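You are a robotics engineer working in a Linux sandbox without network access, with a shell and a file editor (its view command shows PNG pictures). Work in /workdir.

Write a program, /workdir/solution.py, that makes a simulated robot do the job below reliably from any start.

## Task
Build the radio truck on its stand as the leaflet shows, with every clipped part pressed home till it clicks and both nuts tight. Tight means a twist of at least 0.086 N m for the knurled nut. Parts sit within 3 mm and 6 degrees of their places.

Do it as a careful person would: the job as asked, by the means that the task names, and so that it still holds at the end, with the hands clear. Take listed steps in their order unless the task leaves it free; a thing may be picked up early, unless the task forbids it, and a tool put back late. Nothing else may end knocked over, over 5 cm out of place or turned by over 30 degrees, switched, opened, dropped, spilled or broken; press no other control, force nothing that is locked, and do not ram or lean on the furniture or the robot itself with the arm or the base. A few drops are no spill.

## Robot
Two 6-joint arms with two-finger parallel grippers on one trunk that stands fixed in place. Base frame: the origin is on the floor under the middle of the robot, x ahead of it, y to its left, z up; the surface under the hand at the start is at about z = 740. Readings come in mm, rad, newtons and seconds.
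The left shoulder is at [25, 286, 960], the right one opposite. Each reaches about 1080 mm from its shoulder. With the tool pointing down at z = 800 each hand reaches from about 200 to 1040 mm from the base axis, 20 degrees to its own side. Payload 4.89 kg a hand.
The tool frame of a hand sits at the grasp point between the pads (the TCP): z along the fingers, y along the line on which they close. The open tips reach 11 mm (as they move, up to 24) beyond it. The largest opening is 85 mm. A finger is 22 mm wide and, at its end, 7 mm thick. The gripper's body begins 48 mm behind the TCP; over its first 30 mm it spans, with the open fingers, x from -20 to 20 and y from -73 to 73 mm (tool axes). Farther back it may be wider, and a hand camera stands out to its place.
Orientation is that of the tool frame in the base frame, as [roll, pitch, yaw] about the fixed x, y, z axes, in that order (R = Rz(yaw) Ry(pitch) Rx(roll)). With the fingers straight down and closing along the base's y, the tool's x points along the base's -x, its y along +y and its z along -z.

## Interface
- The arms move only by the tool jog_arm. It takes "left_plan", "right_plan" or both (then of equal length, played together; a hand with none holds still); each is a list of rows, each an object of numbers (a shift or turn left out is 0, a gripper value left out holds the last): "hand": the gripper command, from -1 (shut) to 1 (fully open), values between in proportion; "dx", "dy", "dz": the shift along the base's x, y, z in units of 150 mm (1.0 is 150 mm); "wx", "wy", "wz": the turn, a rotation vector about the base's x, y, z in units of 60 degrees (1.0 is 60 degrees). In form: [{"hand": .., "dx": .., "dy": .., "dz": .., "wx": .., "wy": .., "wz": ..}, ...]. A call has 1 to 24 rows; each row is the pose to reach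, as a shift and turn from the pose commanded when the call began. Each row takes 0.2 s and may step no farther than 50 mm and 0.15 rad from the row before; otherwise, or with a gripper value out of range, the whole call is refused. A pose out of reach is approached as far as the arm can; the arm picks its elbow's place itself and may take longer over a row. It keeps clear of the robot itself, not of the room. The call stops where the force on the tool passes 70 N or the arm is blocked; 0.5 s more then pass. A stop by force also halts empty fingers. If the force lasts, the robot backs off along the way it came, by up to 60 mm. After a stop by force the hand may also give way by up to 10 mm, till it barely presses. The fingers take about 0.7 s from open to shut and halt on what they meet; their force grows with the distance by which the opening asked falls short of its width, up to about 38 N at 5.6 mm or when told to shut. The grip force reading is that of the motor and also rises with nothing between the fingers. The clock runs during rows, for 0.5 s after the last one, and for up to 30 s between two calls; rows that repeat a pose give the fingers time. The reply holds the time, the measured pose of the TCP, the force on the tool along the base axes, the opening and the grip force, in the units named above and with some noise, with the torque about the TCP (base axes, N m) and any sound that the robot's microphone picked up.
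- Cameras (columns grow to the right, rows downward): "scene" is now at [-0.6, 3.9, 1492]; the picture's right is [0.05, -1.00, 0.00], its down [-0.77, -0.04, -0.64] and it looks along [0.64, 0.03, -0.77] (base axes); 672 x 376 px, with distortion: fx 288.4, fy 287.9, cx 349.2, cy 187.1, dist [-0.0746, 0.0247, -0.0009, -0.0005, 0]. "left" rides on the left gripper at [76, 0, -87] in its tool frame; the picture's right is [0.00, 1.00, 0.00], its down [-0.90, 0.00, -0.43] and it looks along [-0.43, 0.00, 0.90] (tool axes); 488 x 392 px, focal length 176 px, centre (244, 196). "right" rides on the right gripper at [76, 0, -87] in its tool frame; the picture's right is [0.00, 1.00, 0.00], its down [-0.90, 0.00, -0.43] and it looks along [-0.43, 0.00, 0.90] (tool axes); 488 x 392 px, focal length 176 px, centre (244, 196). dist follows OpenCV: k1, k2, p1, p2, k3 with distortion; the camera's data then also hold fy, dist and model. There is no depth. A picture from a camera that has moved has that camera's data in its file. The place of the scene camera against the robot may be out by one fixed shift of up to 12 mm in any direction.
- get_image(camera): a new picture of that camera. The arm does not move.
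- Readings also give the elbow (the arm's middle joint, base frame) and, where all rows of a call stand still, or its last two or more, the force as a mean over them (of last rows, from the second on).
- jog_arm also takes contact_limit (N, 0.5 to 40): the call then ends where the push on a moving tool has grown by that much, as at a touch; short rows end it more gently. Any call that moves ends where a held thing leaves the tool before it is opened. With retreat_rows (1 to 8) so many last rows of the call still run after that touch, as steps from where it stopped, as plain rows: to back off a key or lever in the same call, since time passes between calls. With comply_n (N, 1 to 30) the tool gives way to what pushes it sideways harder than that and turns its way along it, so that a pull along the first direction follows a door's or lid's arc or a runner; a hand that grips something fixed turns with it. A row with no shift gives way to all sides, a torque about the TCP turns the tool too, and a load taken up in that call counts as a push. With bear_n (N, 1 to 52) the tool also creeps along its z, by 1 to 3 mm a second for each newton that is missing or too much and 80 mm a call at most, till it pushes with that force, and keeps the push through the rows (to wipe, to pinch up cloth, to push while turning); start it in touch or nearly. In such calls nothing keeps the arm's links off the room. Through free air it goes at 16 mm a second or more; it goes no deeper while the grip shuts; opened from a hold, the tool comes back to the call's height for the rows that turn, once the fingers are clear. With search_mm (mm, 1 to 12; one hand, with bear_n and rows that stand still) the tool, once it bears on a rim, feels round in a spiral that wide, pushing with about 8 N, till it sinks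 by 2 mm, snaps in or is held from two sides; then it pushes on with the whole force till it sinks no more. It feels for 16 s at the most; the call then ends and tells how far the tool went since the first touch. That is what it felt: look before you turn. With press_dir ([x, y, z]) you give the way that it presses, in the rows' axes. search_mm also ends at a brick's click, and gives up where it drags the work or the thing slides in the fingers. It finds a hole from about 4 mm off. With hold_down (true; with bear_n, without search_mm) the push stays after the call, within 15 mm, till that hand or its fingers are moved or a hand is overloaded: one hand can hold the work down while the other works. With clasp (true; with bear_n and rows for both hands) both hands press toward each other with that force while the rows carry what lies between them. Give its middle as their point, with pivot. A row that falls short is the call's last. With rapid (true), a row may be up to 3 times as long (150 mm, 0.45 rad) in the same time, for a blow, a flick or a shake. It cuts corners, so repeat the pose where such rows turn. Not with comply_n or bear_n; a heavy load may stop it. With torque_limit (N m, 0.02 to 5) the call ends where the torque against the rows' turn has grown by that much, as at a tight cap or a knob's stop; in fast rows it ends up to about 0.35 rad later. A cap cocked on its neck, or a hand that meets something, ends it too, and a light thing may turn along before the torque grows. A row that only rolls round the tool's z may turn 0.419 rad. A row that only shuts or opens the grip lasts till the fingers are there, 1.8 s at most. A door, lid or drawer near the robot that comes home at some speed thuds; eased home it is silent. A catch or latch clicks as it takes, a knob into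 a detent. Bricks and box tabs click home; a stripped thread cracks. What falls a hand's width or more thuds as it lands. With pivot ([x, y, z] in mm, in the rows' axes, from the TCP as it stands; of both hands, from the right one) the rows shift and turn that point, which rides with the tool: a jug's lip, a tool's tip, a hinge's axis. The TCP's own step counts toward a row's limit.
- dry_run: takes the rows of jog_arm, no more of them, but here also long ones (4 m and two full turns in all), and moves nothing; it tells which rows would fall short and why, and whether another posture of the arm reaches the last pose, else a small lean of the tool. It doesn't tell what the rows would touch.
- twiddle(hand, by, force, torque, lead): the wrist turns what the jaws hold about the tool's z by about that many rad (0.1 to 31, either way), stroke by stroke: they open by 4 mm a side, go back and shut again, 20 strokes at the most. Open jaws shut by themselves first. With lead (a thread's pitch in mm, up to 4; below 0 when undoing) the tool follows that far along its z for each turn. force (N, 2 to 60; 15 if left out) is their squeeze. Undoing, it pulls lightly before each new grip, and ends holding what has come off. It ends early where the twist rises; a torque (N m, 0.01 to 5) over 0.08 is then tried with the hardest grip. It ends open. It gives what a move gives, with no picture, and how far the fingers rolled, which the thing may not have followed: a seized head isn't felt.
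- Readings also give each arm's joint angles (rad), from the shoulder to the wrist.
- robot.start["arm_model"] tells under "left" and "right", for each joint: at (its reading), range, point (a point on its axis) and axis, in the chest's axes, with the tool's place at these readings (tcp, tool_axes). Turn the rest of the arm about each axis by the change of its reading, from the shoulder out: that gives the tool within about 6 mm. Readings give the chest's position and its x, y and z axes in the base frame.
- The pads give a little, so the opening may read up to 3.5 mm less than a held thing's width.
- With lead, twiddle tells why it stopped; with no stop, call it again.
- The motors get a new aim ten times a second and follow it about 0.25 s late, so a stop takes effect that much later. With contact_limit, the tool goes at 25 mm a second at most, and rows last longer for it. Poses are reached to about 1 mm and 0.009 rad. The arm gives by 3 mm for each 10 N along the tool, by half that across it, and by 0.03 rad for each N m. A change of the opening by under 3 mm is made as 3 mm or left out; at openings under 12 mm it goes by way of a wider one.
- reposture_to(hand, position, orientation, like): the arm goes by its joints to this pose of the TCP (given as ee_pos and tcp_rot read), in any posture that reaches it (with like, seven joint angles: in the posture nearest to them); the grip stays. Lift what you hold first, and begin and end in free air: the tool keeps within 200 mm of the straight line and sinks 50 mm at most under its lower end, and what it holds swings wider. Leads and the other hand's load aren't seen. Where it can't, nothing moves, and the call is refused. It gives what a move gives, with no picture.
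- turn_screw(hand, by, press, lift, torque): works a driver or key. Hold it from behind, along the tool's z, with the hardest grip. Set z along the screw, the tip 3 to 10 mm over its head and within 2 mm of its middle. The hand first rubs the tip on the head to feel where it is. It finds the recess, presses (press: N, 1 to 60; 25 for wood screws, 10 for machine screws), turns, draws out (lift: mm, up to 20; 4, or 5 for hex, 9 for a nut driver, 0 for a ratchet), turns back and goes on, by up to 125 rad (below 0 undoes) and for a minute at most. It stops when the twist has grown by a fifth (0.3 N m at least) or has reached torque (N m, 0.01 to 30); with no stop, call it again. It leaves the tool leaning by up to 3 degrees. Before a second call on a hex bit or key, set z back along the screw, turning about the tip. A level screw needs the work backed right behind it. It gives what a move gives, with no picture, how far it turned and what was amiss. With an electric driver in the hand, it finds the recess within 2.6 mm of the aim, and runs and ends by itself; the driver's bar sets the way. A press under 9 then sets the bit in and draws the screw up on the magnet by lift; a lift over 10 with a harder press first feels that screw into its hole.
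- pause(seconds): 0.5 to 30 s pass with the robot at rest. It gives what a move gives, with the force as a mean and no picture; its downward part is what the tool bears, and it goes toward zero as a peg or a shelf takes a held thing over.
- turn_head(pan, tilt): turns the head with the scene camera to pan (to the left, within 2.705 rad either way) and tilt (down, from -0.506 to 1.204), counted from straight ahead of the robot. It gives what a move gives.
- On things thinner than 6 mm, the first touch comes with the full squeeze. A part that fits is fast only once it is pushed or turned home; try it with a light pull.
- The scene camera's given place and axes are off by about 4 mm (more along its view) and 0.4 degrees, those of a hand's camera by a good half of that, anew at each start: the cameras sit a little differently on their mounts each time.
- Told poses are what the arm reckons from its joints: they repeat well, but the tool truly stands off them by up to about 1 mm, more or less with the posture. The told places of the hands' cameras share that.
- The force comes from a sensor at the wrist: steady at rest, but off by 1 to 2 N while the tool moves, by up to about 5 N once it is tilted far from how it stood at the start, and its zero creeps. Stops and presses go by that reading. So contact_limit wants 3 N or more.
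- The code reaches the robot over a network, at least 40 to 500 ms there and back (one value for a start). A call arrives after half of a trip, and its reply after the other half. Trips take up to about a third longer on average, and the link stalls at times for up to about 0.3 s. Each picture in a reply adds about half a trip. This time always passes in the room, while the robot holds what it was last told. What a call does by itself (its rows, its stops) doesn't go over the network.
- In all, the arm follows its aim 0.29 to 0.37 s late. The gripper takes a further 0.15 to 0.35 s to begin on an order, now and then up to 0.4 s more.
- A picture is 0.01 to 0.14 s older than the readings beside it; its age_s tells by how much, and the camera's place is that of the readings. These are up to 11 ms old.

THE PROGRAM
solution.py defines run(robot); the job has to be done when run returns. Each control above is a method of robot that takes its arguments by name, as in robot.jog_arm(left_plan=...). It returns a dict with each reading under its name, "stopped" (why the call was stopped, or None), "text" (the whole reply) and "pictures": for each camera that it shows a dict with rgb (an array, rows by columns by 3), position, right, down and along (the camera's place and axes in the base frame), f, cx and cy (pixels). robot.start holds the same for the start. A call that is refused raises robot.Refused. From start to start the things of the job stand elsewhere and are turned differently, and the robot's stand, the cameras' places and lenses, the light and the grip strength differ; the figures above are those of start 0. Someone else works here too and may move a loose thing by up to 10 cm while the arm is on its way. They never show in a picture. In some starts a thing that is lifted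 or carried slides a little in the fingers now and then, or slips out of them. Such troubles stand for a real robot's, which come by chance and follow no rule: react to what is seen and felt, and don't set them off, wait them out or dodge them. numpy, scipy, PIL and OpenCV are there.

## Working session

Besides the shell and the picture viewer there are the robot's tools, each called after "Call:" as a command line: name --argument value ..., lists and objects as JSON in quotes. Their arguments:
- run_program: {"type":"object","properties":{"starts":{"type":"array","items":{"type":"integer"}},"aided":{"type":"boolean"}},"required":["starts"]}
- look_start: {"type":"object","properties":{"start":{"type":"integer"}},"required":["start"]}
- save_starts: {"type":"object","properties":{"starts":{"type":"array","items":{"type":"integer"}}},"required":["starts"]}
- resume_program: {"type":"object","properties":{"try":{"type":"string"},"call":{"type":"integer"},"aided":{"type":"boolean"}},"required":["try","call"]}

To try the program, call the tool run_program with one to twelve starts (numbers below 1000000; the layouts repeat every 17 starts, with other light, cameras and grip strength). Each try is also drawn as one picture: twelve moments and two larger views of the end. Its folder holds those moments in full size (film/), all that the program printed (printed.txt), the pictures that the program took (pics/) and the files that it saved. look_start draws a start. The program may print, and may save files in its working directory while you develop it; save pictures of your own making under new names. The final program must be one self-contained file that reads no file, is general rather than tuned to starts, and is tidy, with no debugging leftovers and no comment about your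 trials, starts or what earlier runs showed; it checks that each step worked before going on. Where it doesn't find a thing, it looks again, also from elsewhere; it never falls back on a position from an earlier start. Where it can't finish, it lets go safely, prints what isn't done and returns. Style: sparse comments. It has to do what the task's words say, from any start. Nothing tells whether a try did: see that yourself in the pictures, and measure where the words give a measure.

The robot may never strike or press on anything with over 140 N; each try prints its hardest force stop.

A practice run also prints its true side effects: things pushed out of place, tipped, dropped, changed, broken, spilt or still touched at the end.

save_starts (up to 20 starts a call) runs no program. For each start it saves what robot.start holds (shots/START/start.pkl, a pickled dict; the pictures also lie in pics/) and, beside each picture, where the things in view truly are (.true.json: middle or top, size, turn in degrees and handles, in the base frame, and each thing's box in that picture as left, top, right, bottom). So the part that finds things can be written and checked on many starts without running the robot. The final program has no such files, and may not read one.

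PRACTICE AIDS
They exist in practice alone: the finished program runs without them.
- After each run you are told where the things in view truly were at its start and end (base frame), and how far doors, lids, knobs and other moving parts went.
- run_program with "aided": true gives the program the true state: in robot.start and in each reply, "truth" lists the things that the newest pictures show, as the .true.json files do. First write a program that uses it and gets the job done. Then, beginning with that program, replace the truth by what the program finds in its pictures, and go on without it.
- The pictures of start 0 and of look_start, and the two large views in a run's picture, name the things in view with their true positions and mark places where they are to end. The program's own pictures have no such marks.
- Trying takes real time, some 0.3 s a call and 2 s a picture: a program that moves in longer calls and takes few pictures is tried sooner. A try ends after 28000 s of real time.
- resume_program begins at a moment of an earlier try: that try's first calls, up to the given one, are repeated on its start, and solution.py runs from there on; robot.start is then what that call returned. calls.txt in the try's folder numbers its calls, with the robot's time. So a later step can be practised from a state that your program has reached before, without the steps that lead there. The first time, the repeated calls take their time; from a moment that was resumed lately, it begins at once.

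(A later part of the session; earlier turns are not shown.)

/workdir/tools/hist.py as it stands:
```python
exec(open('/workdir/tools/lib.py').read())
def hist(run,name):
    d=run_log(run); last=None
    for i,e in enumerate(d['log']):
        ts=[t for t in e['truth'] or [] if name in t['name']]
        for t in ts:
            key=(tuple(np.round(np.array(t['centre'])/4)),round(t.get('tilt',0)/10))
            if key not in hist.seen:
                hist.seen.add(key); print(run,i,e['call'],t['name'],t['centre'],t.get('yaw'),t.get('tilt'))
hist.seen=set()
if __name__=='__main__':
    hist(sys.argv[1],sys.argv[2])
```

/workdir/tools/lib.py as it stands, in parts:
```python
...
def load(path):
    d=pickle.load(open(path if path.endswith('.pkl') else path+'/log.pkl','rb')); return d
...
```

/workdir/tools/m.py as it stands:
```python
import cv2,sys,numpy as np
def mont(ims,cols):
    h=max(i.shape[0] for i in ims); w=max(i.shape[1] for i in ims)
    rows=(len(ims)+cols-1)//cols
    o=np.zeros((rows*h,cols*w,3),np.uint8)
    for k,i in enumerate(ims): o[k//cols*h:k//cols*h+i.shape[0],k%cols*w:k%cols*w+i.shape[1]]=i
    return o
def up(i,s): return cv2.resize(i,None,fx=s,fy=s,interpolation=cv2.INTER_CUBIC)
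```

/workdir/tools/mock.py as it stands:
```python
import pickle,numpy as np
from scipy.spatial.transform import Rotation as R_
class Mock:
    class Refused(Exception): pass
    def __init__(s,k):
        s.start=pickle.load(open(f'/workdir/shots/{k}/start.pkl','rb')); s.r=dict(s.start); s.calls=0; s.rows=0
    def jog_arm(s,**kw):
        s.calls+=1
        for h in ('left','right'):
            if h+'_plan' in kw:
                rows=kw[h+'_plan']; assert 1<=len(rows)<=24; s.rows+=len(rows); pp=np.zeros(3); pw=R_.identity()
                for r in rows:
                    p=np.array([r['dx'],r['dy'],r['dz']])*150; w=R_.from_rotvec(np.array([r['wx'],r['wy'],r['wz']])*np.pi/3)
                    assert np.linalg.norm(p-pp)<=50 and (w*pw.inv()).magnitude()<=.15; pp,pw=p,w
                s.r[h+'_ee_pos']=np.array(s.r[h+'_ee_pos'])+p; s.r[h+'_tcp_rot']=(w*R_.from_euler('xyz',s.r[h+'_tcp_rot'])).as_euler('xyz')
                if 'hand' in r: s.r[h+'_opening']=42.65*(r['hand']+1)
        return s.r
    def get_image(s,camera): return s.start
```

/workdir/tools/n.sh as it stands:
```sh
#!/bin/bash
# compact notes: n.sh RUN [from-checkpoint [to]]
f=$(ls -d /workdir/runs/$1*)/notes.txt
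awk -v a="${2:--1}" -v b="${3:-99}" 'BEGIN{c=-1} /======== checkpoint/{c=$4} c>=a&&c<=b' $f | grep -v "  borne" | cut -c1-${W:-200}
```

```bash
cd /workdir; cat src/g_find.py; sed -n 60,100p src/b1_models.py; python - <<'E'
import pickle
d=pickle.load(open('/workdir/runs/043_start127/log.pkl','rb'))
for i,e in enumerate(d['log']):
    if 108<i<121: print(i,e['call'],[(t['name'][:8],t['centre'],t.get('turn')) for t in e['truth'] if t['name'] in('steering servo','receiver','knurled nut','battery strap')])
print(d['log'][110]['truth'][0])
E
```

```text
# ---------------------------------------------------------------- finding the loose parts

CUBE = Rotation.create_group('O').as_matrix()
SLANTS = [unit(np.array(v, float)) for v in itertools.product((-1, 0, 1), repeat=3) if any(v)]
Finding = collections.namedtuple('Finding', 'place support length match merit')


def normalised(kind, place):
    """Of the poses in which a part looks the same, the most upright."""
    if kind in ('motor', 'geared axle', 'plain axle') and angle(abs(place[:3, 1]), EZ) > 5:
        x = unit(np.cross(place[:3, 1], EZ))
        return pose(place[:3, 3], np.c_[x, place[:3, 1], np.cross(x, place[:3, 1])])
    return max(place @ KINDS[kind].turns, key=lambda same: round(same[2, 2], 3))


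def find_leaflet(scene, views):
    near = [view for x in (-210, 210) for view in nearest_views(views, apply(scene.room, np.array([x, 190, TABLE])), 3)]
    fits = [refine(LEAFLET, scene.room @ shift(x, y), near, (15, 15, 0.3, 0.001, 0.001, 0.02), (6, 5, 4, 3, 2)) for x in range(-48, 49, 12) for y in (185, 197)]
    best = max(fits, key=lambda fit: fit.support)
    if best.support > 0.55:
        foot = apply(inverse(scene.room) @ best.place, np.array([(-214.0, -6, 0), (214, -6, 0)]))
        scene.walls = room_solid(foot[:, 0], foot[:, 1].min())
    note('leaflet', fmt(inverse(scene.room) @ best.place), best.support)


def bench_grid(scene, extent):
    """Points over the bench, and which of them a loose part may cover. The extent goes from 0 to 2."""
    local = np.stack(np.meshgrid(np.arange(-592.0, (480, 480, 700)[extent], 3), np.arange((-285.0, -345, -385)[extent], 340, 3), [TABLE + 8.0]), -1)[:, :, 0]
    flat = local.reshape(-1, 3)
    allowed = (scene.walls.depth(flat) > 0) & (NEIGHBOURS.depth(flat) > 0)
    return apply(scene.room, local), allowed.reshape(local.shape[:2])


def candidates(kind, count, scene, views, extent):
    """Places where a part of this kind may lie, likeliest first."""
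    solid, found = SOLIDS[kind], []
    grid, allowed = bench_grid(scene, extent)
    grounds = [(scene.floor, allowed & (abs(apply(inverse(scene.board), grid)[..., :2]) > (138, 34)).any(-1), 1)]
    if kind in scene.fallen:
        grounds.append((scene.deck(), scene.over_truck(grid), 2.5))
    for (floor, where, lean), (colour, side) in itertools.product(grounds, zip(KINDS[kind].colours, np.sort(solid.high - solid.low)[::2])):
        size = min(np.ptp(solid.skin[0][solid.skin[2] == colour], axis=0).min().clip(11), 30)
        grid[..., 2] = floor(grid) + min(side, 60) - min(size, side) / 2
        for point in blobs(colour, grid, views, size, count + 6, where):
            if near := nearest_views(views, point, 4):
                score, place = search(solid, colour, KINDS[kind].ups, point, near, floor, 3000 if kind == 'aerial' else 500, lean)[0]
                thing = Thing(kind, normalised(kind, place))
                found.append((score * (1 - 2 * agreement(solid, place, near)[1]) * 0.3 ** scene.doubts(thing), thing))
    distinct = []
    for merit, thing in sorted(found, key=lambda entry: -entry[0]):
        if merit > 0 and scene.walls.depth(apply(inverse(scene.room), thing.middle[None] + 10 * EZ))[0] > 0 and all(np.linalg.norm(thing.middle - other.middle) > solid.radius for other in distinct):
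            distinct.append(thing)
    return distinct


def take_stock(scene, views, extent):
    """Finds the parts that are not yet fitted, large ones first, so that small ones are not mistaken for pieces of them."""
    wanted = collections.Counter(step.kind for step in STEPS if step not in scene.fitted)
    standing = Thing('aerial', scene.board @ AERIAL_HOLDER)
    seen = refine(standing.solid, standing.place, nearest_views(views, standing.middle, 5), (2, 2, 1, 0.02, 0.02, 0.01), (3, 2, 1.5))
    note('standing aerial', round(seen.support, 2))
    scene.loose = [standing] if wanted['aerial'] and seen.support > 0.3 + 0.1 * scene.doubts(standing) else []
    wanted['aerial'] -= len(scene.loose)
    for view in views:
        for solid, place in scene.built() + [(thing.solid, thing.place) for thing in scene.loose]:
            view.explain(solid, place)
    for kind in KINDS:
        for thing in candidates(kind, wanted[kind], scene, views, extent)[:wanted[kind]] if wanted[kind] else ():
            scene.loose.append(thing)
            for view in views:
                view.explain(thing.solid, thing.place)


def laid_flat(thing, scene):
    """The pose with a face or a round side on the floor, if the thing is close to that."""
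    solid, place = thing.solid, thing.place
    sides = np.vstack([np.eye(3), -np.eye(3)]) @ place[:3, :3].T
    if thing.kind in ('nut', 'stopper'):
        sides = np.vstack([sides[2::3], unit(EZ - place[2, 2] * place[:3, 2])])
    up = sides[sides[:, 2].argmax()]
    flat = pose(thing.middle, swing(up, EZ) @ place[:3, :3]) @ pose(-solid.middle)
    drop = apply(flat, solid.corners)[:, 2].min() - scene.floor(thing.middle)
    return shift(z=-drop) @ flat if angle(up, EZ) < 5 + 200 / solid.radius and abs(drop) < 5 else None


def rested(thing, scene, views, screens):
    """The pose refined by its edges, and whether the part lies flat, which is then a further hint."""
    solid = thing.solid
    free = refine(solid, thing.place, views, (4, 4, 4, 0.15, 0.15, 0.3), screens=screens)
    for place in (free.place, thing.place):
        flat = laid_flat(Thing(thing.kind, normalised(thing.kind, place)), scene)
        if flat is not None:
            level = refine(solid, flat, views, (4, 4, 0.4, 0.002, 0.002, 0.3), screens=screens)
            if level.support > free.support - 0.02 - 1 / solid.radius:
                return level, True
    return free._replace(place=normalised(thing.kind, free.place)), False


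def look_alikes(solid, place):
    """The poses in which the solid fills about the same box."""
    size = solid.high - solid.low
    return [place @ pose(solid.middle, axes) @ pose(-solid.middle) for axes in CUBE if abs(abs(axes) @ size - size).max() < 3.3]


def alike(kind, first, second):
    middle = SOLIDS[kind].middle
    nearest = np.einsum('ij,hij->h', first[:3, :3], (second @ KINDS[kind].turns)[:, :3, :3]).max()
    return nearest > 1 + 2 * np.cos(0.2) and np.linalg.norm(apply(first, middle) - apply(second, middle)) < 2.5


def identify(thing, scene, views):
    """Tells from close views which way up and round the part lies."""
    solid, kind = thing.solid, KINDS[thing.kind]
    screens, floor = scene.round_about(thing), scene.deck() if scene.on_truck(thing) else scene.floor
    tried, findings = [], []

    def consider(places, anyway=False):
        for place in places:
            if anyway or not any(alike(thing.kind, place, other) for other in tried):
                fit, flat = rested(Thing(thing.kind, place), scene, views, screens)
                tried.extend([place, fit.place])
                match = np.subtract(*agreement(solid, fit.place, views))
                merit = 0.3 * match + 0.2 * holes_seen(solid, fit.place, views, 0.05 if thing.kind == 'receiver' else 0.15) + flat / solid.radius
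                findings.append(Finding(*fit, match, merit))
        length = np.mean([found.length for found in findings])
        return max(findings, key=lambda found: (found.support - 0.35) * found.length / length + found.merit)

    best = consider([thing.place])
    point = apply(thing.place, 20 * EZ) if thing.kind == 'aerial' else thing.middle
    for ups, tries, lean in ((kind.ups, 1000, 1), (SLANTS, 150, 2)):
        guesses = search(solid, kind.colours[0], ups, point, views, floor, tries, lean)
        best = consider([place for score, place in guesses[:5] if score > 0.7 * guesses[0][0]])
        best = consider(look_alikes(solid, best.place))
    for _ in range(6):
        best = consider([nudged(best.place, RANDOM.normal(size=6) * (1.2, 1.2, 1.2, 0.07, 0.07, 0.03))], True)
    return best


def convincing(thing, found, scene):
    """A place that stays the likeliest after more and more surveys is judged more leniently."""
    doubts = scene.doubts(thing)
    fitted = any(step.kind == thing.kind and distance(scene.truck @ step.seat, found.place) < 5 for step in scene.fitted)
    coloured = found.match > 0.15 - 0.07 * doubts or found.support > 0.6 or thing.kind == 'aerial'
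    return not fitted and coloured and found.support > 0.45 - 0.04 * doubts - 0.25 * max(0, found.match - 0.4)


def keeper_pieces():
    pieces = [box(11.5, 34.5, (0, 2.5), BLUE), box(5, 16, (2.5, 11.5), BLUE)]
    for side in BOTH:
        pieces += [box(7, sided((32, 34.5), side), (-7, 0), BLUE), box(3, sided((24, 32), side), (-11.5, 0), BLUE)]
    return pieces


def servo_pieces():
    return [box(11.5, 6, (-15, 7), PURPLE), tube('z', (5.5, 0), (7, 11), 5.5, PURPLE), tube('z', (5.5, 0), (11, 13), 2.3, WHITE, 12),
            box((-8, 9), 2, (13, 14.7), WHITE)]


def receiver_pieces():
    return [box(13, 8, 8, GREEN)] + [box((x - 1, x + 1), 5.5, (8, 8 + THIN), HOLE) for x in (-8, -4, 4, 8)]


def battery_pieces():
    return [box(31, 16, 9, BLUE), box(27.5, 13, (9, 9 + THIN), WHITE)]


def strap_pieces():
    return [slab(46, 7, 5, (0, 3), BLACK), box(16, 3.5, (3, 13), BLACK)] + [spot(39 * side, 0, z, 2.5, ANY) for side in BOTH for z in (0, 3)]


def nut_pieces():
    return [tube('z', (0, 0), (-6.3, 6.3), 7.8, RED)] + [spot(0, 0, 6.3 * side, 2.4, HOLE) for side in BOTH]


def bumper_pieces():
    return [slab(8.5, 29, 6, (-8, 8), ORANGE)] + [spot(0, 15 * side, 8 * end, 2.6, HOLE) for side in BOTH for end in BOTH]


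def body_pieces():
    def pane(points, out):
        return hull([np.add(p, lift * np.array(out)) for p in points for lift in (-1, 0.3)], BLACK)

    cab = [(x, side * 28, z) for side in BOTH for x, z in ((-36, 0), (46, 0), (-32, 29), (22, 29))]
    pieces = [slab(118, 38, 14, (-24.5, 0), YELLOW), hull(cab, YELLOW), box((52, 92), 13, (0, 1.5), YELLOW),
              pane([(x, side * 26, z) for side in BOTH for x, z in ((42.5, 4.2), (24, 26.6))], (0.77, 0, 0.64)),
109 558 [('battery ', [634.0, -3.0, 806.0], None), ('steering', [617.0, -65.0, 796.0], None), ('receiver', [648.0, -65.0, 789.0], None), ('knurled ', [729.0, 6.0, 760.0], None), ('knurled ', [633.0, 37.0, 809.0], None)]
110 565 [('battery ', [634.0, -3.0, 806.0], None), ('steering', [617.0, -65.0, 796.0], None), ('receiver', [648.0, -65.0, 789.0], None), ('knurled ', [634.0, -42.0, 832.0], None), ('knurled ', [633.0, 37.0, 809.0], None)]
111 642 [('battery ', [633.0, -3.0, 806.0], None), ('steering', [617.0, -65.0, 797.0], None), ('receiver', [648.0, -65.0, 789.0], None), ('knurled ', [633.0, -41.0, 809.0], None), ('knurled ', [633.0, 37.0, 809.0], None)]
112 645 [('battery ', [633.0, -3.0, 806.0], None), ('steering', [617.0, -65.0, 797.0], None), ('receiver', [648.0, -65.0, 789.0], None), ('knurled ', [633.0, -41.0, 809.0], None), ('knurled ', [633.0, 37.0, 809.0], None)]
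113 648 [('battery ', [633.0, -3.0, 806.0], None), ('steering', [617.0, -65.0, 797.0], None), ('receiver', [648.0, -65.0, 789.0], None), ('knurled ', [633.0, -41.0, 809.0], None), ('knurled ', [633.0, 37.0, 809.0], None)]
114 651 [('battery ', [633.0, -3.0, 806.0], None), ('steering', [617.0, -65.0, 797.0], None), ('receiver', [648.0, -65.0, 789.0], None), ('knurled ', [633.0, -41.0, 809.0], None), ('knurled ', [633.0, 37.0, 809.0], None)]
115 658 [('battery ', [633.0, -3.0, 806.0], None), ('steering', [617.0, -65.0, 797.0], None), ('receiver', [648.0, -65.0, 789.0], None), ('knurled ', [633.0, -41.0, 809.0], None), ('knurled ', [633.0, 37.0, 809.0], None)]
116 669 [('battery ', [633.0, -3.0, 806.0], None), ('steering', [617.0, -65.0, 797.0], None), ('receiver', [648.0, -65.0, 789.0], None), ('knurled ', [633.0, -41.0, 809.0], None), ('knurled ', [633.0, 37.0, 809.0], None)]
117 672 [('battery ', [633.0, -3.0, 806.0], None), ('steering', [617.0, -65.0, 797.0], None), ('receiver', [648.0, -65.0, 789.0], None), ('knurled ', [633.0, -41.0, 809.0], None), ('knurled ', [633.0, 37.0, 809.0], None)]
118 675 [('battery ', [633.0, -3.0, 806.0], None), ('steering', [617.0, -65.0, 797.0], None), ('receiver', [648.0, -65.0, 789.0], None), ('knurled ', [633.0, -41.0, 809.0], None), ('knurled ', [633.0, 37.0, 809.0], None)]
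119 679 [('battery ', [633.0, -3.0, 806.0], None), ('steering', [617.0, -65.0, 797.0], None), ('receiver', [648.0, -65.0, 789.0], None), ('knurled ', [633.0, -41.0, 809.0], None), ('knurled ', [633.0, 37.0, 809.0], None)]
120 686 [('battery ', [633.0, -3.0, 806.0], None), ('steering', [617.0, -65.0, 797.0], None), ('receiver', [648.0, -65.0, 789.0], None), ('knurled ', [633.0, -41.0, 809.0], None), ('knurled ', [633.0, 37.0, 809.0], None)]
{'name': 'geared axle', 'centre': [633.0, 78.0, 794.0], 'size': [59.0, 128.0, 59.0], 'yaw': 90.0, 'tilt': 169, 'foot_top_z': [759.0, 829.0]}
```

```bash
cd /workdir; W=210 tools/n.sh 043_start134 14 17 | grep -v "followed truck\|standing aerial\|^\[[0-9]*\] truck\|> jog_arm {'bear" | head -120
```

```text
[880] ======== checkpoint 14 stopper cpu 224
[890] examine stopper [171, 172, 173] [227.3 -54.7 -19.9] [-0. -0. -32.3] s0.83 m0.39 moved 1.0
[890] -- mount stopper right [0. 0. 21.5] [180. 0. 180.] 14 2.0
[893] hover 174 [0.2 0.3 -0. 0. -0. 0. ] s0.82 l22 [0.5 0. ]
[896] gripped 13.6 14 [0.3 0. 0.3] [0.1 -1.2 0.6]
[900] held 175 stopper [-0.4 0. 0.2 0. -0.1 -0. ] s0.81 l15 [0.1 0. ] first 0.00
[902] touch [0.2 0.2 1.2] [-0.9 -1.2 6.7]
[903] borne 11 [-106.4 0.3 73.9] [-180. 0.1 -60.2] [-1.8 -1.7 10.5]
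[909] fingertips [-0.3 0. 0.6] [-0.4 -1.1 1.5]
[910] borne 12 [-106.3 -0. 81.9] [-180. 0.2 -60.2] [-1.9 -2.1 11.5]
[911] borne 16 [-106.4 0.2 81.8] [-180. 0.2 -60.2] [-3.2 -3.5 15.8]
[912] borne 20 [-106.5 0.1 81.7] [-179.9 0.4 -60.2] [-2.2 -3.7 19.4]
[913] borne 24 [-106.4 -0.2 80.4] [-179.9 0.4 -60.2] [-3.9 -4.2 23.1]
[915] ======== checkpoint 15 stopper cpu 229
[925] examine stopper [176, 177, 178] [166.4 47.4 -20. ] [90. -38.8 -11.7] s0.50 m0.41 moved 1.6
[925] -- lay open stopper right [21.5 0. 2. ] [0. -90. 0.] 14 3.2
[929] hover 179 [-0.5 -0.1 -0. -0. -0. -0. ] s0.57 l20 [0.8 0.2]
[932] gripped 12.2 14 [0.2 0. -0.5] [0.3 0.3 -0.1]
[936] held 180 stopper [0.3 -0. 0.3 0. 0.1 0. ] s0.47 l13 [0.8 0.5] first 0.01
[938] put [228. 89.9 -19.9] [60. -90. 0.] [0.1 0.4 0. ] [0. -0.7 0.2]
[949] examine stopper [181, 182, 183] [227.8 90.2 -19.7] [90. -28.5 -27.5] s0.52 m0.43 moved 0.4
[949] -- lay open stopper right [24.6 0. 4.1] [180. -67.5 180. ] 14 17.1
[953] hover 184 [-1.1 0.6 -0.1 -0. -0. -0. ] s0.51 l26 [0.7 0.2]
[956] gripped 12.9 14 [-0. 0. -0.] [-0.8 -0.6 1.4]
[960] held 185 stopper [0.7 0. 0.5 0. -0.2 0. ] s0.28 l17 [0.9 0.4] first 0.01
[962] put [228. 90. -13.5] [-0. -20.5 0. ] [-0. 0.4 -0. ] [1.1 0.1 -3.5]
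[973] examine stopper [186, 187, 188] [219.7 91.3 -20. ] [90. 6.7 -98.9] s0.51 m0.38 moved 10.5
[973] -- lay open stopper right [22.7 0. 8.7] [180. -67.5 180. ] 14 12.6
[977] hover 189 [-0.4 1.3 -0.1 -0. 0. 0.1] s0.51 l26 [0.7 0.2]
[980] gripped 12.2 14 [-0.1 0. 0.6] [-0.9 -1.2 1.2]
[984] held 190 stopper [0.2 -0. 0.2 -0. -0.2 -0. ] s0.38 l13 [0.8 0.5] first 0.00
[986] put [228. 90. -17.2] [-0. -20.5 30. ] [0.2 -0.1 -0.1] [2.3 0.5 -1.1]
[998] examine stopper [191, 192, 193] [220.1 84.2 -20. ] [-0. -0. -96.] s0.56 m0.28 moved 10.2
[998] -- mount stopper right [0. 0. 21.5] [180. 0. 180.] 14 2.5
[1001] hover 194 [0.7 -0.9 0. 0. 0. -0. ] s0.58 l23 [0.4 0.2]
[1004] !! TROUBLE the fingers met something on the way to the stopper
[1014] examine stopper [195, 196, 197] [219.1 83.6 -19.9] [90. -55.2 -54.4] s0.57 m0.42 moved 1.1
[1014] !! TROUBLE there is no room to take the stopper
[1023] examine stopper [198, 199, 200] [218.8 83.5 -19.7] [90. -79.1 -59.4] s0.51 m0.44 moved 0.3
[1023] -- lay open stopper right [-21.7 0. 11. ] [180. 67.5 180. ] 14 10.4
[1026] hover 201 [-0.3 -1.8 -0. 0. 0. -0. ] s0.49 l16 [0.5 0.2]
[1029] gripped 11.9 14 [-0.3 0. -0. ] [-1.6 -1. 1.4]
[1033] held 202 stopper [-0.2 0. -0.2 -0. -0.6 0. ] s0.47 l21 [0.3 0.4] first 0.02
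[1035] put [228. 90. -18.1] [0. 20.5 -180. ] [0.6 -0.7 -0.4] [0.9 0.3 -0.8]
[1046] examine stopper [203, 204, 205] [216.9 90.8 -20. ] [-90. 84.3 95.6] s0.51 m0.40 moved 11.2
[1046] -- lay open stopper right [-22.7 0. 8.7] [180. 67.5 180. ] 14 11.8
[1050] hover 206 [-0.8 -0.3 -0. 0. -0. -0.1] s0.60 l20 [0.6 0.2]
[1053] gripped 12.2 14 [0.2 -0. 0.5] [-0.6 -0.8 2.1]
[1057] held 207 stopper [-0.5 0. -0.4 -0. -0.1 0. ] s0.57 l24 [0.3 0.5] first 0.00
[1059] put [228. 90. -17.2] [0. 20.5 -180. ] [-0.5 -0.2 0. ] [1.6 0.2 -2.4]
[1071] examine stopper [208, 209, 210] [218.4 88.9 -19.9] [0. -0. 149.1] s0.54 m0.26 moved 10.1
[1071] -- mount stopper right [0. 0. 21.5] [180. 0. 180.] 14 2.5
[1074] hover 211 [0.3 -0.6 0. 0. 0. 0. ] s0.50 l22 [0.2 0.2]
[1077] !! TROUBLE the fingers met something on the way to the stopper
[1087] examine stopper [212, 213, 214] [218.2 87.7 -20. ] [-90. 84.9 175.4] s0.53 m0.32 moved 1.1
[1087] !! TROUBLE there is no room to take the stopper
[1097] examine stopper [215, 216, 217] [217.1 89.3 -19.9] [-90. 79.7 91.1] s0.52 m0.36 moved 1.8
[1097] -- lay open stopper right [-21.7 0. 11. ] [180. -67.5 0. ] 14 11.1
[1099] hover 218 [-0.2 1. -0.1 -0. -0. 0. ] s0.54 l26 [0.8 0.2]
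[1102] gripped 11.9 14 [-0.2 0. -0. ] [-0.9 -1.3 1.4]
[1106] held 219 stopper [0.3 -0. 0.2 -0. -0. -0. ] s0.37 l14 [0.8 0.5] first 0.00
[1108] put [228. 90. -18.1] [0. 20.5 -150. ] [0.5 0.2 1. ] [1.8 -0.1 -1.6]
[1119] examine stopper [220, 221, 222] [218.3 85.8 -19.9] [90. 76.2 -57.2] s0.48 m0.37 moved 10.7
[1119] -- lay open stopper right [-21.7 0. 11. ] [180. 67.5 180. ] 14 10.2
[1122] hover 223 [0.8 -0.2 -0. 0. 0. -0. ] s0.53 l21 [0.7 0.2]
[1125] gripped 11.9 14 [-0. 0. 0.3] [-1.5 -0.7 1.5]
[1130] held 224 stopper [0. -0. -0.1 0. -0.5 -0. ] s0.66 l21 [0.3 0.4] first 0.00
[1132] put [228. 90. -18.1] [-0. 20.5 -30. ] [-0.2 -0.3 0.2] [-0.5 -3.1 1.9]
[1143] examine stopper [225, 226, 227] [238.4 83. -19.8] [-90. 80.6 -115.6] s0.51 m0.35 moved 12.6
[1143] -- lay open stopper right [-21.9 0. 13.3] [180. -45. 0.] 14 16.8
[1146] hover 228 [-0.6 0.1 -0. -0. 0. -0.1] s0.45 l21 [0.6 0.2]
[1148] settled [0.3 -1.1 0.4 -0.1 -0.2 -0.1] [0.6 -0.8 0.4 0.1 0.2 0.1]
[1150] gripped 12.2 14 [-0.2 0. 0.7] [0.2 0.9 -0.6]
[1154] held 229 stopper [-0.5 -0. -0.3 0. 0.2 0. ] s0.45 l13 [0.2 0.5] first 0.15
[1156] put [240. 90. -16.4] [-0. 10. -60.] [0.8 0.7 -0.8] [0.5 -3.1 1.5]
[1167] examine stopper [230, 231, 232] [240.6 91.5 -19.9] [0. -0. -66.4] s0.51 m-0.57 moved 3.8
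[1259] SURVEY 233 262 [('aerial', [255, 17, 37]), ('spoiler', [97, -197, -12]), ('lamp bar', [-601, -305, -30]), ('stopper', [346, -122, -19])]
[1270] examine stopper [263, 264, 265] [345.7 -120.8 -19.8] [0. -0. -103.6] s0.81 m0.42 moved 1.2
[1270] -- mount stopper right [0. 0. 21.5] [180. 0. 0.] 14 2.5
[1273] hover 266 [0.4 0.1 -0. -0. -0. -0. ] s0.76 l23 [0.2 0. ]
[1276] gripped 14.0 14 [0.3 0. -0.4] [0.1 -0.6 1.2]
[1280] held 267 stopper [-0.1 -0. 0.2 -0. 0.4 0. ] s0.71 l15 [-0.1 0. ] first 0.00
[1282] touch [0.4 0.4 1.6] [-0.1 -0.8 5.4]
[1283] borne 11 [103.5 0.5 73.5] [180. 0.4 -59.9] [-2. -1.3 11.8]
[1289] fingertips [0.3 0.4 0.8] [-0.2 -1. 2.1]
[1290] borne 12 [103.5 0.3 81.9] [180. 0.6 -59.9] [-0.4 -1.6 13.3]
[1291] borne 16 [103.7 0.6 81.9] [180. 0.6 -59.9] [-0.7 0.1 15.8]
[1292] borne 20 [103.4 0.4 81.6] [-179.9 0.6 -59.9] [-1.4 -1.9 19.9]
[1293] borne 24 [103.3 0.3 80.8] [-179.9 0.6 -59.9] [-2.6 -2.6 22.9]
[1295] ======== checkpoint 16 aerial cpu 323
[1304] examine aerial [268, 269, 270] [255.5 17.2 -26.7] [-0. 0. -22.2] s0.77 m-0.36 moved 0.7
[1304] -- mount aerial right [-5.6 0. 43.7] [180. -15. 0.] 8.2 5.7
[1308] hover 271 [-0.2 0.1 -0. -0.1 0.1 -0. ] s0.75 l45 [0.7 0. ]
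[1311] gripped 8.8 8.2 [-0.3 -0. -0.1] [-0.9 -0.8 0.8]
[1319] holding [-62.5 -28.4 66.3] [-160.1 0.2 -90.2] [-1.5 -0.2 6.9]
[1320] held 272 aerial [-0.3 0. -0.5 -0. -0.7 -0. ] s0.70 l58 [-0.3 0.1] first 0.00
[1322] touch [-0.3 0.2 3.5] [0.5 -0.9 1.6]
[1323] borne 11 [63.1 32.2 86.5] [-179.7 -15.4 -59.9] [-0.2 -1.8 10.1]
[1324] borne 14 [62.9 32.4 86. ] [-179.6 -15.4 -60. ] [1.3 -1.9 12.4]
[1325] borne 17 [62.7 32.5 84.8] [-179.7 -15.6 -59.9] [-1.3 -2.4 16.9]
[1329] ======== checkpoint 17 lamp bar cpu 328
[1340] examine lamp bar [273, 274, 275] [-603.3 -288.1 -35.7] [7.7 -68.2 -9.2] s0.24 m0.27 moved 17.8
[1433] SURVEY 276 305 [('spoiler', [93, -203, -17]), ('lamp bar', [-595, -329, -25])]
[1434] > dry_run {}  | left hand would fall short: row 17, 18, 19, 20, 21 (row 17: the arm would meet the robot's body; short by 24.0 mm and 0.0 rad; no clear posture reaches the last pose from here; it does wi
[1435] > dry_run {}  | left hand would fall short: row 15, 16, 17, 18 (row 15: the arm would meet the robot's body; short by 16.0 mm and 0.0 rad; no clear posture reaches the last pose from here; it does with t
[1436] > dry_run {}  | left hand would fall short: row 18, 19, 20, 21 (row 18: the arm would meet the robot's body; short by 28.0 mm and 0.0 rad; no clear posture reaches the last pose from here; it does with t
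[1437] > dry_run {}  | left hand would fall short: row 19, 20, 21, 22 (row 19: the arm would meet the robot's body; short by 29.0 mm and 0.0 rad; no clear posture reaches the last pose from here; it does with t
[1438] > dry_run {}  | left hand would fall short: row 15, 16, 17, 18, 19 (row 15: the arm would meet the robot's body; short by 15.0 mm and 0.0 rad; no clear posture reaches the last pose from here; it does wi
[1439] > dry_run {}  | left hand would fall short: row 18, 19, 20, 21 (row 18: the arm would meet the robot's body; short by 22.0 mm and 0.0 rad; no clear posture reaches the last pose from here; it does with t
[1440] > dry_run {}  | left hand would fall short: row 16, 17, 18 (row 16: the arm would meet the robot's body; short by 7.0 mm and 0.017 rad; no clear posture reaches the last pose from here; it does with the 
[1441] > dry_run {}  | left hand would fall short: row 15, 16, 17 (row 15: the arm would meet the robot's body; short by 12.0 mm and 0.035 rad; no clear posture reaches the last pose from here; it does with the
[1442] > dry_run {}  | left hand would fall short: row 12, 13 (row 12: the arm would meet the robot's body; short by 83.0 mm and 0.244 rad; no clear posture reaches the last pose from here; it does with the too
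[1443] > dry_run {}  | left hand would fall short: row 20, 21, 22 (row 20: the arm would meet the robot's body; short by 24.0 mm and 0.052 rad; no clear posture reaches the last pose from here; it does with the
[1444] > dry_run {}  | left hand would fall short: row 16, 17, 18 (row 16: the arm would meet the robot's body; short by 11.0 mm and 0.035 rad; no clear posture reaches the last pose from here; it does with the
[1445] > dry_run {}  | left hand would fall short: row 17, 18, 19 (row 17: the arm would meet the robot's body; short by 20.0 mm and 0.052 rad; no clear posture reaches the last pose from here; it does with the
[1445] !! TROUBLE the left arm has no clear way
[1454] examine lamp bar [306, 307, 308] [-604.4 -337.3 -35.3] [-17.4 -90. 17.6] s0.18 m0.31 moved 15.7
[1548] SURVEY 309 338 [('spoiler', [92, -200, -13]), ('lamp bar', [79, -203, -32])]
[1559] examine lamp bar [339, 340, 341] [81.7 -205.5 -29.7] [6. 76. -55.2] s0.60 m-0.99 moved 4.8
[1568] examine spoiler [342, 343, 344] [95.7 -198.5 -41.1] [0. 0. 119.8] s0.67 m0.88 moved 0.2
```

```bash
cd /workdir; cat tools/lib.py | head -70; grep SURVEY runs/043_start134/notes.txt | head -3 | cut -c1-900; python tools/hist.py 043_start134 "lamp bar" | head -20;  python tools/hist.py 043_start134 "post stopper" | head -20
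```

```text
import sys,pickle,glob,time,os; sys.path.insert(0,'/workdir/tools')
from m import *
for f in sorted(glob.glob('/workdir/src/[a-y]*.py')): exec(compile(open(f).read(),f,'exec'))
def note(*a): pass
np.set_printoptions(precision=2,suppress=True,linewidth=170)
def P6(p,yaw=0,pitch=0,roll=0): return pose(p,Rotation.from_euler('xyz',[roll,pitch,yaw],True).as_matrix())
def fmt(T): return f"{T[:3,3].round(1)} {Rotation.from_matrix(T[:3,:3]).as_euler('xyz',True).round(1)}"
def bright(im): return np.clip(255*(im/255*240/max(30,np.percentile(im,99)))**.7,0,255).astype(np.uint8)
def show(S,T,v,size=None,px=300,centre=None,dots=True,extra=()):
    size=size or S.radius*2.4; c=apply(T,S.middle if centre is None else np.array(centre,float)); o=v.camera[:3,3]; d=c-o; r=np.linalg.norm(d); d/=r
    ex=unit(np.cross(d,EZ)); ey=np.cross(d,ex)
    uu,vv=np.meshgrid(np.arange(px),np.arange(px))
    m=v.project(c+(ex*(uu[...,None]-px/2)+ey*(vv[...,None]-px/2))*size/px).astype(np.float32)
    im=bright(cv2.remap(v.rgb[...,::-1],m,None,cv2.INTER_CUBIC))
    for (s,t),col in zip(([(S,T)] if dots else [])+list(extra),[(255,255,0)]+[(255,0,255)]*30):
        P=apply(t,s.outline(apply(inverse(t),o),.2)[0])-o
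        q=np.c_[P@ex,P@ey]/(P@d)[:,None]*r*px/size+px/2
        for a in q[(abs(q)<5000).all(1)]: cv2.circle(im,(int(a[0]*16),int(a[1]*16)),16,col,-1,cv2.LINE_AA,4)
    return im
def overlay(v,items,sc=2):
    im=up(bright(v.rgb[...,::-1]),sc)
    for s,t in items:
        P=apply(t,s.outline(apply(inverse(t),v.camera[:3,3]),.2)[0]); P=P[apply(inverse(v.camera),P)[:,2]>20]; q=(v.project(P)+.5)*sc-.5
        for a in q[(abs(q)<5000).all(1)]: cv2.circle(im,(int(a[0]*16),int(a[1]*16)),10,(255,255,0),-1,cv2.LINE_AA,4)
    return im
def tool_of(s,h): return pose(s[h+'_ee_pos'],Rotation.from_euler('xyz',s[h+'_tcp_rot']).as_matrix())
def save(name,ims,cols): cv2.imwrite(f'/workdir/v/{name}.png',mont(ims,cols))
def load(path):
    d=pickle.load(open(path if path.endswith('.pkl') else path+'/log.pkl','rb')); return d
def views_of(d,idx,mounts):
    out=[]
    for i in idx:
        e=d['log'][i]; v=View(e['pic'],mounts[e['hand']],e['tool'],e['opening']); v.index=i; out.append(v)
    return out
def ortho(views,T,xr,yr,z,sc=6,grid=10):
    X,Y=np.meshgrid(np.arange(xr[0],xr[1],1/sc),np.arange(yr[1],yr[0],-1/sc)); P=apply(T,np.stack([X,Y,np.full_like(X,z)],-1))
    tot=0;w=1e-6
    for v in views:
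        q=v.project(P).astype(np.float32); im=cv2.remap(v.rgb[...,::-1].astype(np.float32),q,None,cv2.INTER_CUBIC); f=cv2.remap(v.free,q,None,cv2.INTER_NEAREST)[...,None]*(100/np.linalg.norm(P-v.camera[:3,3],axis=-1,keepdims=True))**3
        tot=tot+np.log(im.clip(0)+10)*f; w=w+f
    im=tot/w; im=im-cv2.GaussianBlur(im,(0,0),15*sc).mean(2,keepdims=True); im=np.clip(140+170*im,0,255).astype(np.uint8)
    for x in range(-(-xr[0]//grid)*grid,xr[1],grid):
        cv2.putText(im,str(x),(int((x-xr[0])*sc)-8,10),0,.35,(0,0,255),1)
        for y in range(-(-yr[0]//grid)*grid,yr[1],grid): cv2.circle(im,(int((x-xr[0])*sc),int((yr[1]-y)*sc)),1,(0,0,255),-1)
    for y in range(-(-yr[0]//grid)*grid,yr[1],grid): cv2.putText(im,str(y),(0,int((yr[1]-y)*sc)+3),0,.35,(0,0,255),1)
    return im
exec(open('/workdir/dev/rec.py').read().replace("NOTES = open('notes.txt', 'w')","").split("class Proxy")[0].replace("def note","def _note"))
exec('def _t'+open('/workdir/dev/rec.py').read().split('def _t')[1])
from mock import Mock
@functools.cache
def run_log(run): return load(glob.glob(f'/workdir/runs/{run}')[0])
def at_view(run,i):
    """Builder in the state at picture i, and that view"""
    d=run_log(run); e=d['log'][i]; r=Mock(0); r.start=d['start']; k=Builder(r); unstate(k,e['state']); return k,view_at(run,i)
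def view_at(run,i):
    d=run_log(run); e=d['log'][i]; pic=dict(e['pic']); pic['rgb']=cv2.imdecode(pic['rgb'],1)
    v=View(pic,d['mount'][e['hand']].copy(),e['tool'],e['opening']); v.index=i; v.hand=e['hand']; v.truth=e['truth']; return v
[100] SURVEY 2 31 [('aerial', [255, 17, 37]), ('body', [306, 112, 5]), ('geared axle', [-225, 92, 3]), ('plain axle', [-256, -68, 3]), ('spoiler', [92, -107, -4]), ('battery', [-497, -34, -32]), ('keeper', [-391, 148, -15]), ('keeper', [-351, -143, -20]), ('bumper', [292, 195, -26]), ('bumper', [429, -100, -17]), ('servo', [-79, -121, -20]), ('receiver', [-363, 2, -19]), ('motor', [-148, -94, -15]), ('strap', [-87, 86, -20]), ('lamp bar', [163, 30, -16]), ('nut', [290, 46, -19]), ('nut', [-14, -145, -34]), ('stopper', [0, -49, -20]), ('stopper', [345, -121, -19])]
[214] SURVEY 36 65 [('aerial', [255, 17, 37]), ('body', [305, 111, 4]), ('geared axle', [-225, 92, 3]), ('plain axle', [-258, -67, 3]), ('spoiler', [95, -103, 1]), ('battery', [-497, -35, -30]), ('keeper', [-392, 148, -15]), ('keeper', [-352, -144, -22]), ('bumper', [293, 195, -26]), ('bumper', [429, -99, -17]), ('servo', [-79, -121, -21]), ('receiver', [-363, 2, -18]), ('motor', [-137, -86, -14]), ('strap', [-88, 86, -20]), ('lamp bar', [-601, -296, -31]), ('nut', [-13, -145, -34]), ('nut', [289, 47, -18]), ('stopper', [166, 41, -18]), ('stopper', [-1, -49, -19])]
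[1259] SURVEY 233 262 [('aerial', [255, 17, 37]), ('spoiler', [97, -197, -12]), ('lamp bar', [-601, -305, -30]), ('stopper', [346, -122, -19])]
043_start134 17 58 lamp bar [663.0, -172.0, 760.0] -105.0 0
043_start134 180 936 lamp bar [708.0, -228.0, 785.0] -120.0 5
043_start134 181 943 lamp bar [708.0, -228.0, 760.0] -120.0 0
043_start134 185 960 lamp bar [723.0, -230.0, 808.0] 173.0 70
043_start134 186 967 lamp bar [725.0, -210.0, 760.0] 178.0 0
043_start134 190 984 lamp bar [720.0, -232.0, 805.0] -147.0 70
043_start134 191 991 lamp bar [707.0, -214.0, 760.0] -147.0 0
043_start134 202 1033 lamp bar [723.0, -231.0, 804.0] -180.0 69
043_start134 207 1057 lamp bar [722.0, -229.0, 806.0] -176.0 69
043_start134 208 1064 lamp bar [721.0, -209.0, 760.0] -179.0 0
043_start134 220 1113 lamp bar [710.0, -212.0, 760.0] -151.0 0
043_start134 224 1130 lamp bar [719.0, -244.0, 805.0] -30.0 70
043_start134 225 1137 lamp bar [707.0, -263.0, 760.0] -30.0 0
043_start134 229 1154 lamp bar [720.0, -251.0, 807.0] -58.0 80
043_start134 230 1161 lamp bar [724.0, -249.0, 779.0] -59.0 90
043_start134 0 5 post stopper [584.0, -8.0, 761.0] 61.0 0
043_start134 0 5 post stopper [512.0, -355.0, 761.0] 97.0 0
043_start134 164 848 post stopper [578.0, -236.0, 785.0] 25.0 1
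043_start134 165 857 post stopper [578.0, -236.0, 761.0] 26.0 0
043_start134 175 900 post stopper [633.0, 96.0, 852.0] 43.0 0
043_start134 176 918 post stopper [634.0, 96.0, 832.0] 43.0 0
043_start134 267 1280 post stopper [633.0, -113.0, 851.0] 140.0 1
043_start134 268 1298 post stopper [633.0, -114.0, 832.0] 140.0 0
```

```bash
cd /workdir; grep -E "^\[(8[89][0-9]|9[0-2][0-9]|10[0-2][0-9])\]" runs/043_start131/notes.txt | cut -c1-200 | head -40; echo;  W=200 tools/n.sh 043_start140 11 12 | head -60; grep -E "^\[(5[4-9][0-9]|6[0-9][0-9])\]" runs/043_start143/notes.txt | grep -v twiddle | cut -c1-200 | head -16
```

```text
[880] > jog_arm {'bear_n': 8, 'search_mm': 3} stopped in row 5 (right hand): it sank and bears again, or is held from two sides | the right tool went since the first touch: [-1.3, -1.3, -10.4]
[880] SEARCHED [-0.8 -1.5 1. ] [0.2 -1.5 1.1]
[884] seated body 171 [-0.7 0.2 0.2 -0.2 -0.1 -0.9] s0.51 l407 set()
[884] ======== checkpoint 14 stopper cpu 209
[893] examine stopper [172, 173, 174] [251.2 -9.8 -19.7] [0. -0. -84.1] s0.74 m0.55 moved 0.4
[893] -- mount stopper right [-8. 0. 22.1] [180. -15. 0.] 14 7.7
[897] hover 175 [0.8 -1.5 -0. 0. 0. -0. ] s0.48 l18 [0.8 0.2]
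[900] gripped 13.9 14 [0.6 0. -0.2] [-3.4 0.9 0.5]
[903] > jog_arm {}  | heard: thud
[905] held 176 stopper [0.1 -0. 0.2 0. 0.6 0. ] s0.54 l16 [-0.1 0.2] first 0.13
[905] truck [-1.4 0.2 0. -0. 0. -0.9] s0.65 l313
[907] touch [0.8 0.1 9.2] [-0.7 -1.6 5.9]
[908] > jog_arm {'bear_n': 8, 'search_mm': 3} stopped in row 5 (right hand): it sank and bears again, or is held from two sides | the right tool went since the first touch: [-1.8, 1.7, -8.2]
[908] SEARCHED [-1.2 2. 0.9] [0.3 -0.7 2. ]
[909] borne 11 [-100.8 3.1 73.5] [-179.9 -14.3 -149.8] [-1. -1.7 10.1]
[916] fingertips [0.1 0.1 1.6] [0.5 -1.5 2. ]
[917] borne 12 [-106.2 0.1 82.8] [-179.7 -0.1 -60. ] [-1.1 -3. 13. ]
[918] borne 16 [-106.4 0.2 82.7] [-179.7 -0. -60. ] [-1.4 -3.2 15. ]
[919] borne 20 [-106. 0.1 82.5] [-179.9 0. -59.9] [-2.1 -1.8 19.7]
[920] > jog_arm {'bear_n': 24}  | heard: snap
[920] borne 24 [-106.4 -0. 81.4] [-179.9 0.1 -59.9] [-2.8 -2.8 22.9]
[922] ======== checkpoint 15 stopper cpu 218

[813] ======== checkpoint 11 bumper cpu 213
[822] examine bumper [161, 162, 163] [100.3 -157. -32.4] [13.1 -90. 67.6] s0.84 m0.88 moved 18.5
[822] -- lay open bumper right [-15.3 0. 8.3] [180. 67.5 180. ] 58 7.5
[825] hover 164 [0.4 0.2 -0. -0. 0. -0. ] s0.85 l50 [1. 0.]
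[828] gripped 58.0 58 [0.1 -0. -0.2] [-1.1 1. 1.7]
[832] held 165 bumper [-1.1 0. 1.1 -0.3 1. 0.4] s0.79 l93 [0.9 0. ] first 0.00
[834] put [0. -186. -30.6] [0. 20.8 150. ] [0.5 -0.3 0.4] [1.4 0.7 2.9]
[845] examine bumper [166, 167, 168] [3.4 -187.3 -32.8] [0. 0. -29.8] s0.88 m0.86 moved 4.2
[845] -- mount bumper left [0. 0. 16.5] [180. 0. 180.] 58 2.2
[850] hover 169 [0.5 -0.6 -0. 0.1 -0. -0.2] s0.75 l89 [1. 0.]
[853] gripped 58.0 58 [-0.3 0. -0.1] [0.8 -0.5 1. ]
[858] held 170 bumper [0.3 -0.1 -0.7 -0.3 0.7 -0. ] s0.70 l99 [0.9 0. ] first 0.00
[858] truck [1.1 0.1 0. -0. 0. -0.4] s0.42 l391
[860] touch [-0. 0.2 0.1] [-1.8 0.4 9. ]
[861] borne 11 [-129.4 0.3 23.8] [-179.8 0.8 -179.9] [-1.7 0.2 11.2]
[862] borne 14 [-129.3 0.5 23.7] [-179.8 0.8 -179.9] [-2.6 0.8 13.5]
[863] borne 17 [-129.2 0.6 23.7] [-179.8 0.8 -179.9] [-0.1 0.8 15. ]
[864] borne 20 [-129.1 0.5 23.6] [-179.9 0.9 -179.9] [-1.8 1.3 19. ]
[871] fingertips [-0.4 0.4 -1.1] [0.5 -0.7 1.7]
[872] borne 12 [-129.4 -0.1 39.2] [-179.9 0.1 -150.1] [-2.1 0. 11.4]
[873] borne 16 [-129.3 0. 39.2] [-180. 0.1 -150.3] [-3.4 0.3 15.6]
[874] borne 20 [-129.4 0.2 39.1] [180. 0.1 -150.4] [-4.1 0.5 19.6]
[875] borne 24 [-129.4 0.3 39.1] [180. 0.1 -150.4] [-5.7 0.7 23.9]
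[876] borne 28 [-129.3 0.4 39.1] [180. 0.1 -150.2] [-6.8 1.2 28.2]
[877] borne 32 [-129.3 0.4 39.1] [179.9 0.1 -150.2] [-8. 1.5 32.4]
[878] borne 36 [-129.3 0.4 39. ] [179.9 0.1 -150.2] [-9.4 1.5 36.5]
[879] borne 40 [-129.2 0.3 39. ] [179.8 0.2 -150.3] [-7.1 1.9 38.1]
[881] !! TAKE OFF bumper
[890] examine bumper [171, 172, 173] [-127.9 0.9 8. ] [-0.6 -0.3 0.5] s0.68 m0.66 moved 1.5
[890] -- lay open bumper left [9.4 0. -14.2] [0. -22.5 0. ] 58 7.7
[894] hover 174 [0.4 -0. 0. -0. -0. 0.1] s0.68 l82 [0.9 0. ]
[897] gripped 58.0 58 [-0. 0. 0.5] [1.1 -0.5 0.5]
[903] held 175 bumper [-1.9 -0.1 1.7 -0. -12.4 0.3] s0.81 l96 [1. 0.1] SLID 0.16
[905] put [-132. -186. -30.4] [180. -70.5 -30. ] [0.2 0.1 0.3] [1.2 0.4 0.1]
[918] examine bumper [176, 177, 178] [251. -77.9 -18.8] [0. 0. -159.4] s0.85 m0.91 moved 1.4
[918] -- mount bumper left [0. 0. 16.5] [180. 0. 0.] 58 4.5
[923] hover 179 [-0.2 -1.1 -0.1 -0.1 -0. -0. ] s0.69 l88 [0.9 0. ]
[926] gripped 58.0 58 [0. 0. 0.6] [0.6 -0.4 0.4]
[930] held 180 bumper [0.4 -0.1 -0.7 -0.1 0.2 -0.2] s0.73 l98 [0.8 0. ] first 0.00
[930] truck [-0.4 -0.3 0. -0. -0. -0.1] s0.41 l395
[932] touch [0.2 0.1 1.5] [-0.4 -0.1 6.9]
[933] borne 11 [-128.7 0.5 25.8] [179.8 0.2 179.8] [-2.2 0.3 11.1]
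[934] borne 14 [-128.8 0.5 25.6] [179.6 0.3 179.8] [-0.4 -1.5 14.4]
[935] > jog_arm {'bear_n': 17}  | heard: snap
[935] borne 17 [-128.4 0.5 24.5] [179.9 0.1 179.8] [-3.9 0.5 17.6]
[938] ======== checkpoint 12 bumper cpu 247
[947] examine bumper [181, 182, 183] [-135.4 -183.5 -32.6] [-51.8 -90. -162.8] s0.53 m0.86 moved 4.8
[947] -- lay open bumper left [-17.1 0. 9.1] [180. -67.5 0. ] 58 7.4
[950] hover 184 [0.5 0.5 -0.2 0. -0. 0.1] s0.48 l92 [0.8 0. ]
[953] gripped 58.0 58 [0.4 -0. -0.9] [-0.1 -1.7 0.5]
[958] held 185 bumper [-0.4 -0.1 0.5 -0.2 2.4 -0.1] s0.79 l96 [1. 0.] first 0.00
[960] put [-132. -186. -30.6] [0. 20.8 -150. ] [-0.4 -0.6 -0.3] [-1.4 -1.2 -0.4]
[971] examine bumper [186, 187, 188] [-128.1 -184.3 -32.9] [-0. -0. 29.] s0.67 m0.86 moved 4.9
[971] -- mount bumper left [0. 0. 16.5] [180. 0. 180.] 58 1.6
[975] hover 189 [0.2 0.1 -0.1 -0. -0. 0.2] s0.56 l89 [0.8 0. ]
[978] gripped 58.0 58 [0.2 -0. 0.2] [1.1 -1.3 0.5]
[982] held 190 bumper [-1.5 -0. 2. 0.1 -1.1 0.1] s0.79 l99 [0.2 0. ] first 0.00
[982] truck [-1.1 -0.4 -0. -0. -0. -0.2] s0.48 l872
[984] touch [0.1 -0.4 7.2] [-0.4 0.6 6.2]
[985] > jog_arm {'bear_n': 8, 'search_mm': 3} stopped in row 5 (left hand): it sank and bears again, or is held from two sides | the left tool went since the first touch: [0.6, -0.5, -8.7]
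[543] rolled 37.9
[544] ======== checkpoint 10 nut cpu 137
[553] examine nut [106, 107, 108] [-91.5 137.1 -20.4] [-0. 0. -50.4] s0.73 m0.79 moved 1.4
[553] -- mount nut left [0. 0. 23.5] [180. 0. 0.] 15.6 1.8
[556] hover 109 [0.1 -0.1 -0. -0. -0. 0. ] s0.68 l31 [0.8 0. ]
[559] gripped 0.0 15.6 [-0.2 0. 0.4] [0.6 -0.6 -0.3]
[561] !! TROUBLE the fingers did not close on the nut
[571] examine nut [110, 111, 112] [-88.6 142.3 -19.1] [90. -84.1 112.2] s0.08 m-0.99 moved 6.0
[591] followed truck [0.4 0.2 -0.3 -0.1 0. 0.6] 0.63
[664] standing aerial 0.73
[664] SURVEY 113 142 [('aerial', [256, 17, 36]), ('body', [339, 202, 1]), ('spoiler', [369, -120, -15]), ('bumper', [216, 102, -18]), ('bumper', [70, -170, -32]), ('lamp bar', [269, -92, -20]), ('nut'
[673] examine nut [143, 144, 145] [-11.5 127.2 -20.3] [-0. 0. -117.1] s0.72 m0.75 moved 0.8
[673] -- mount nut right [0. 0. 23.5] [180. 0. 0.] 15.6 1.8
[678] hover 146 [0. 0. -0. 0. -0. 0.] s0.72 l31 [0.8 0. ]
[681] gripped 15.5 15.6 [-0.7 -0. 0.2] [-0.8 0.1 0.4]
[685] held 147 nut [-0.8 0. -0.2 -0. 0.2 -0. ] s0.73 l25 [-0.4 0. ] first 0.00
```

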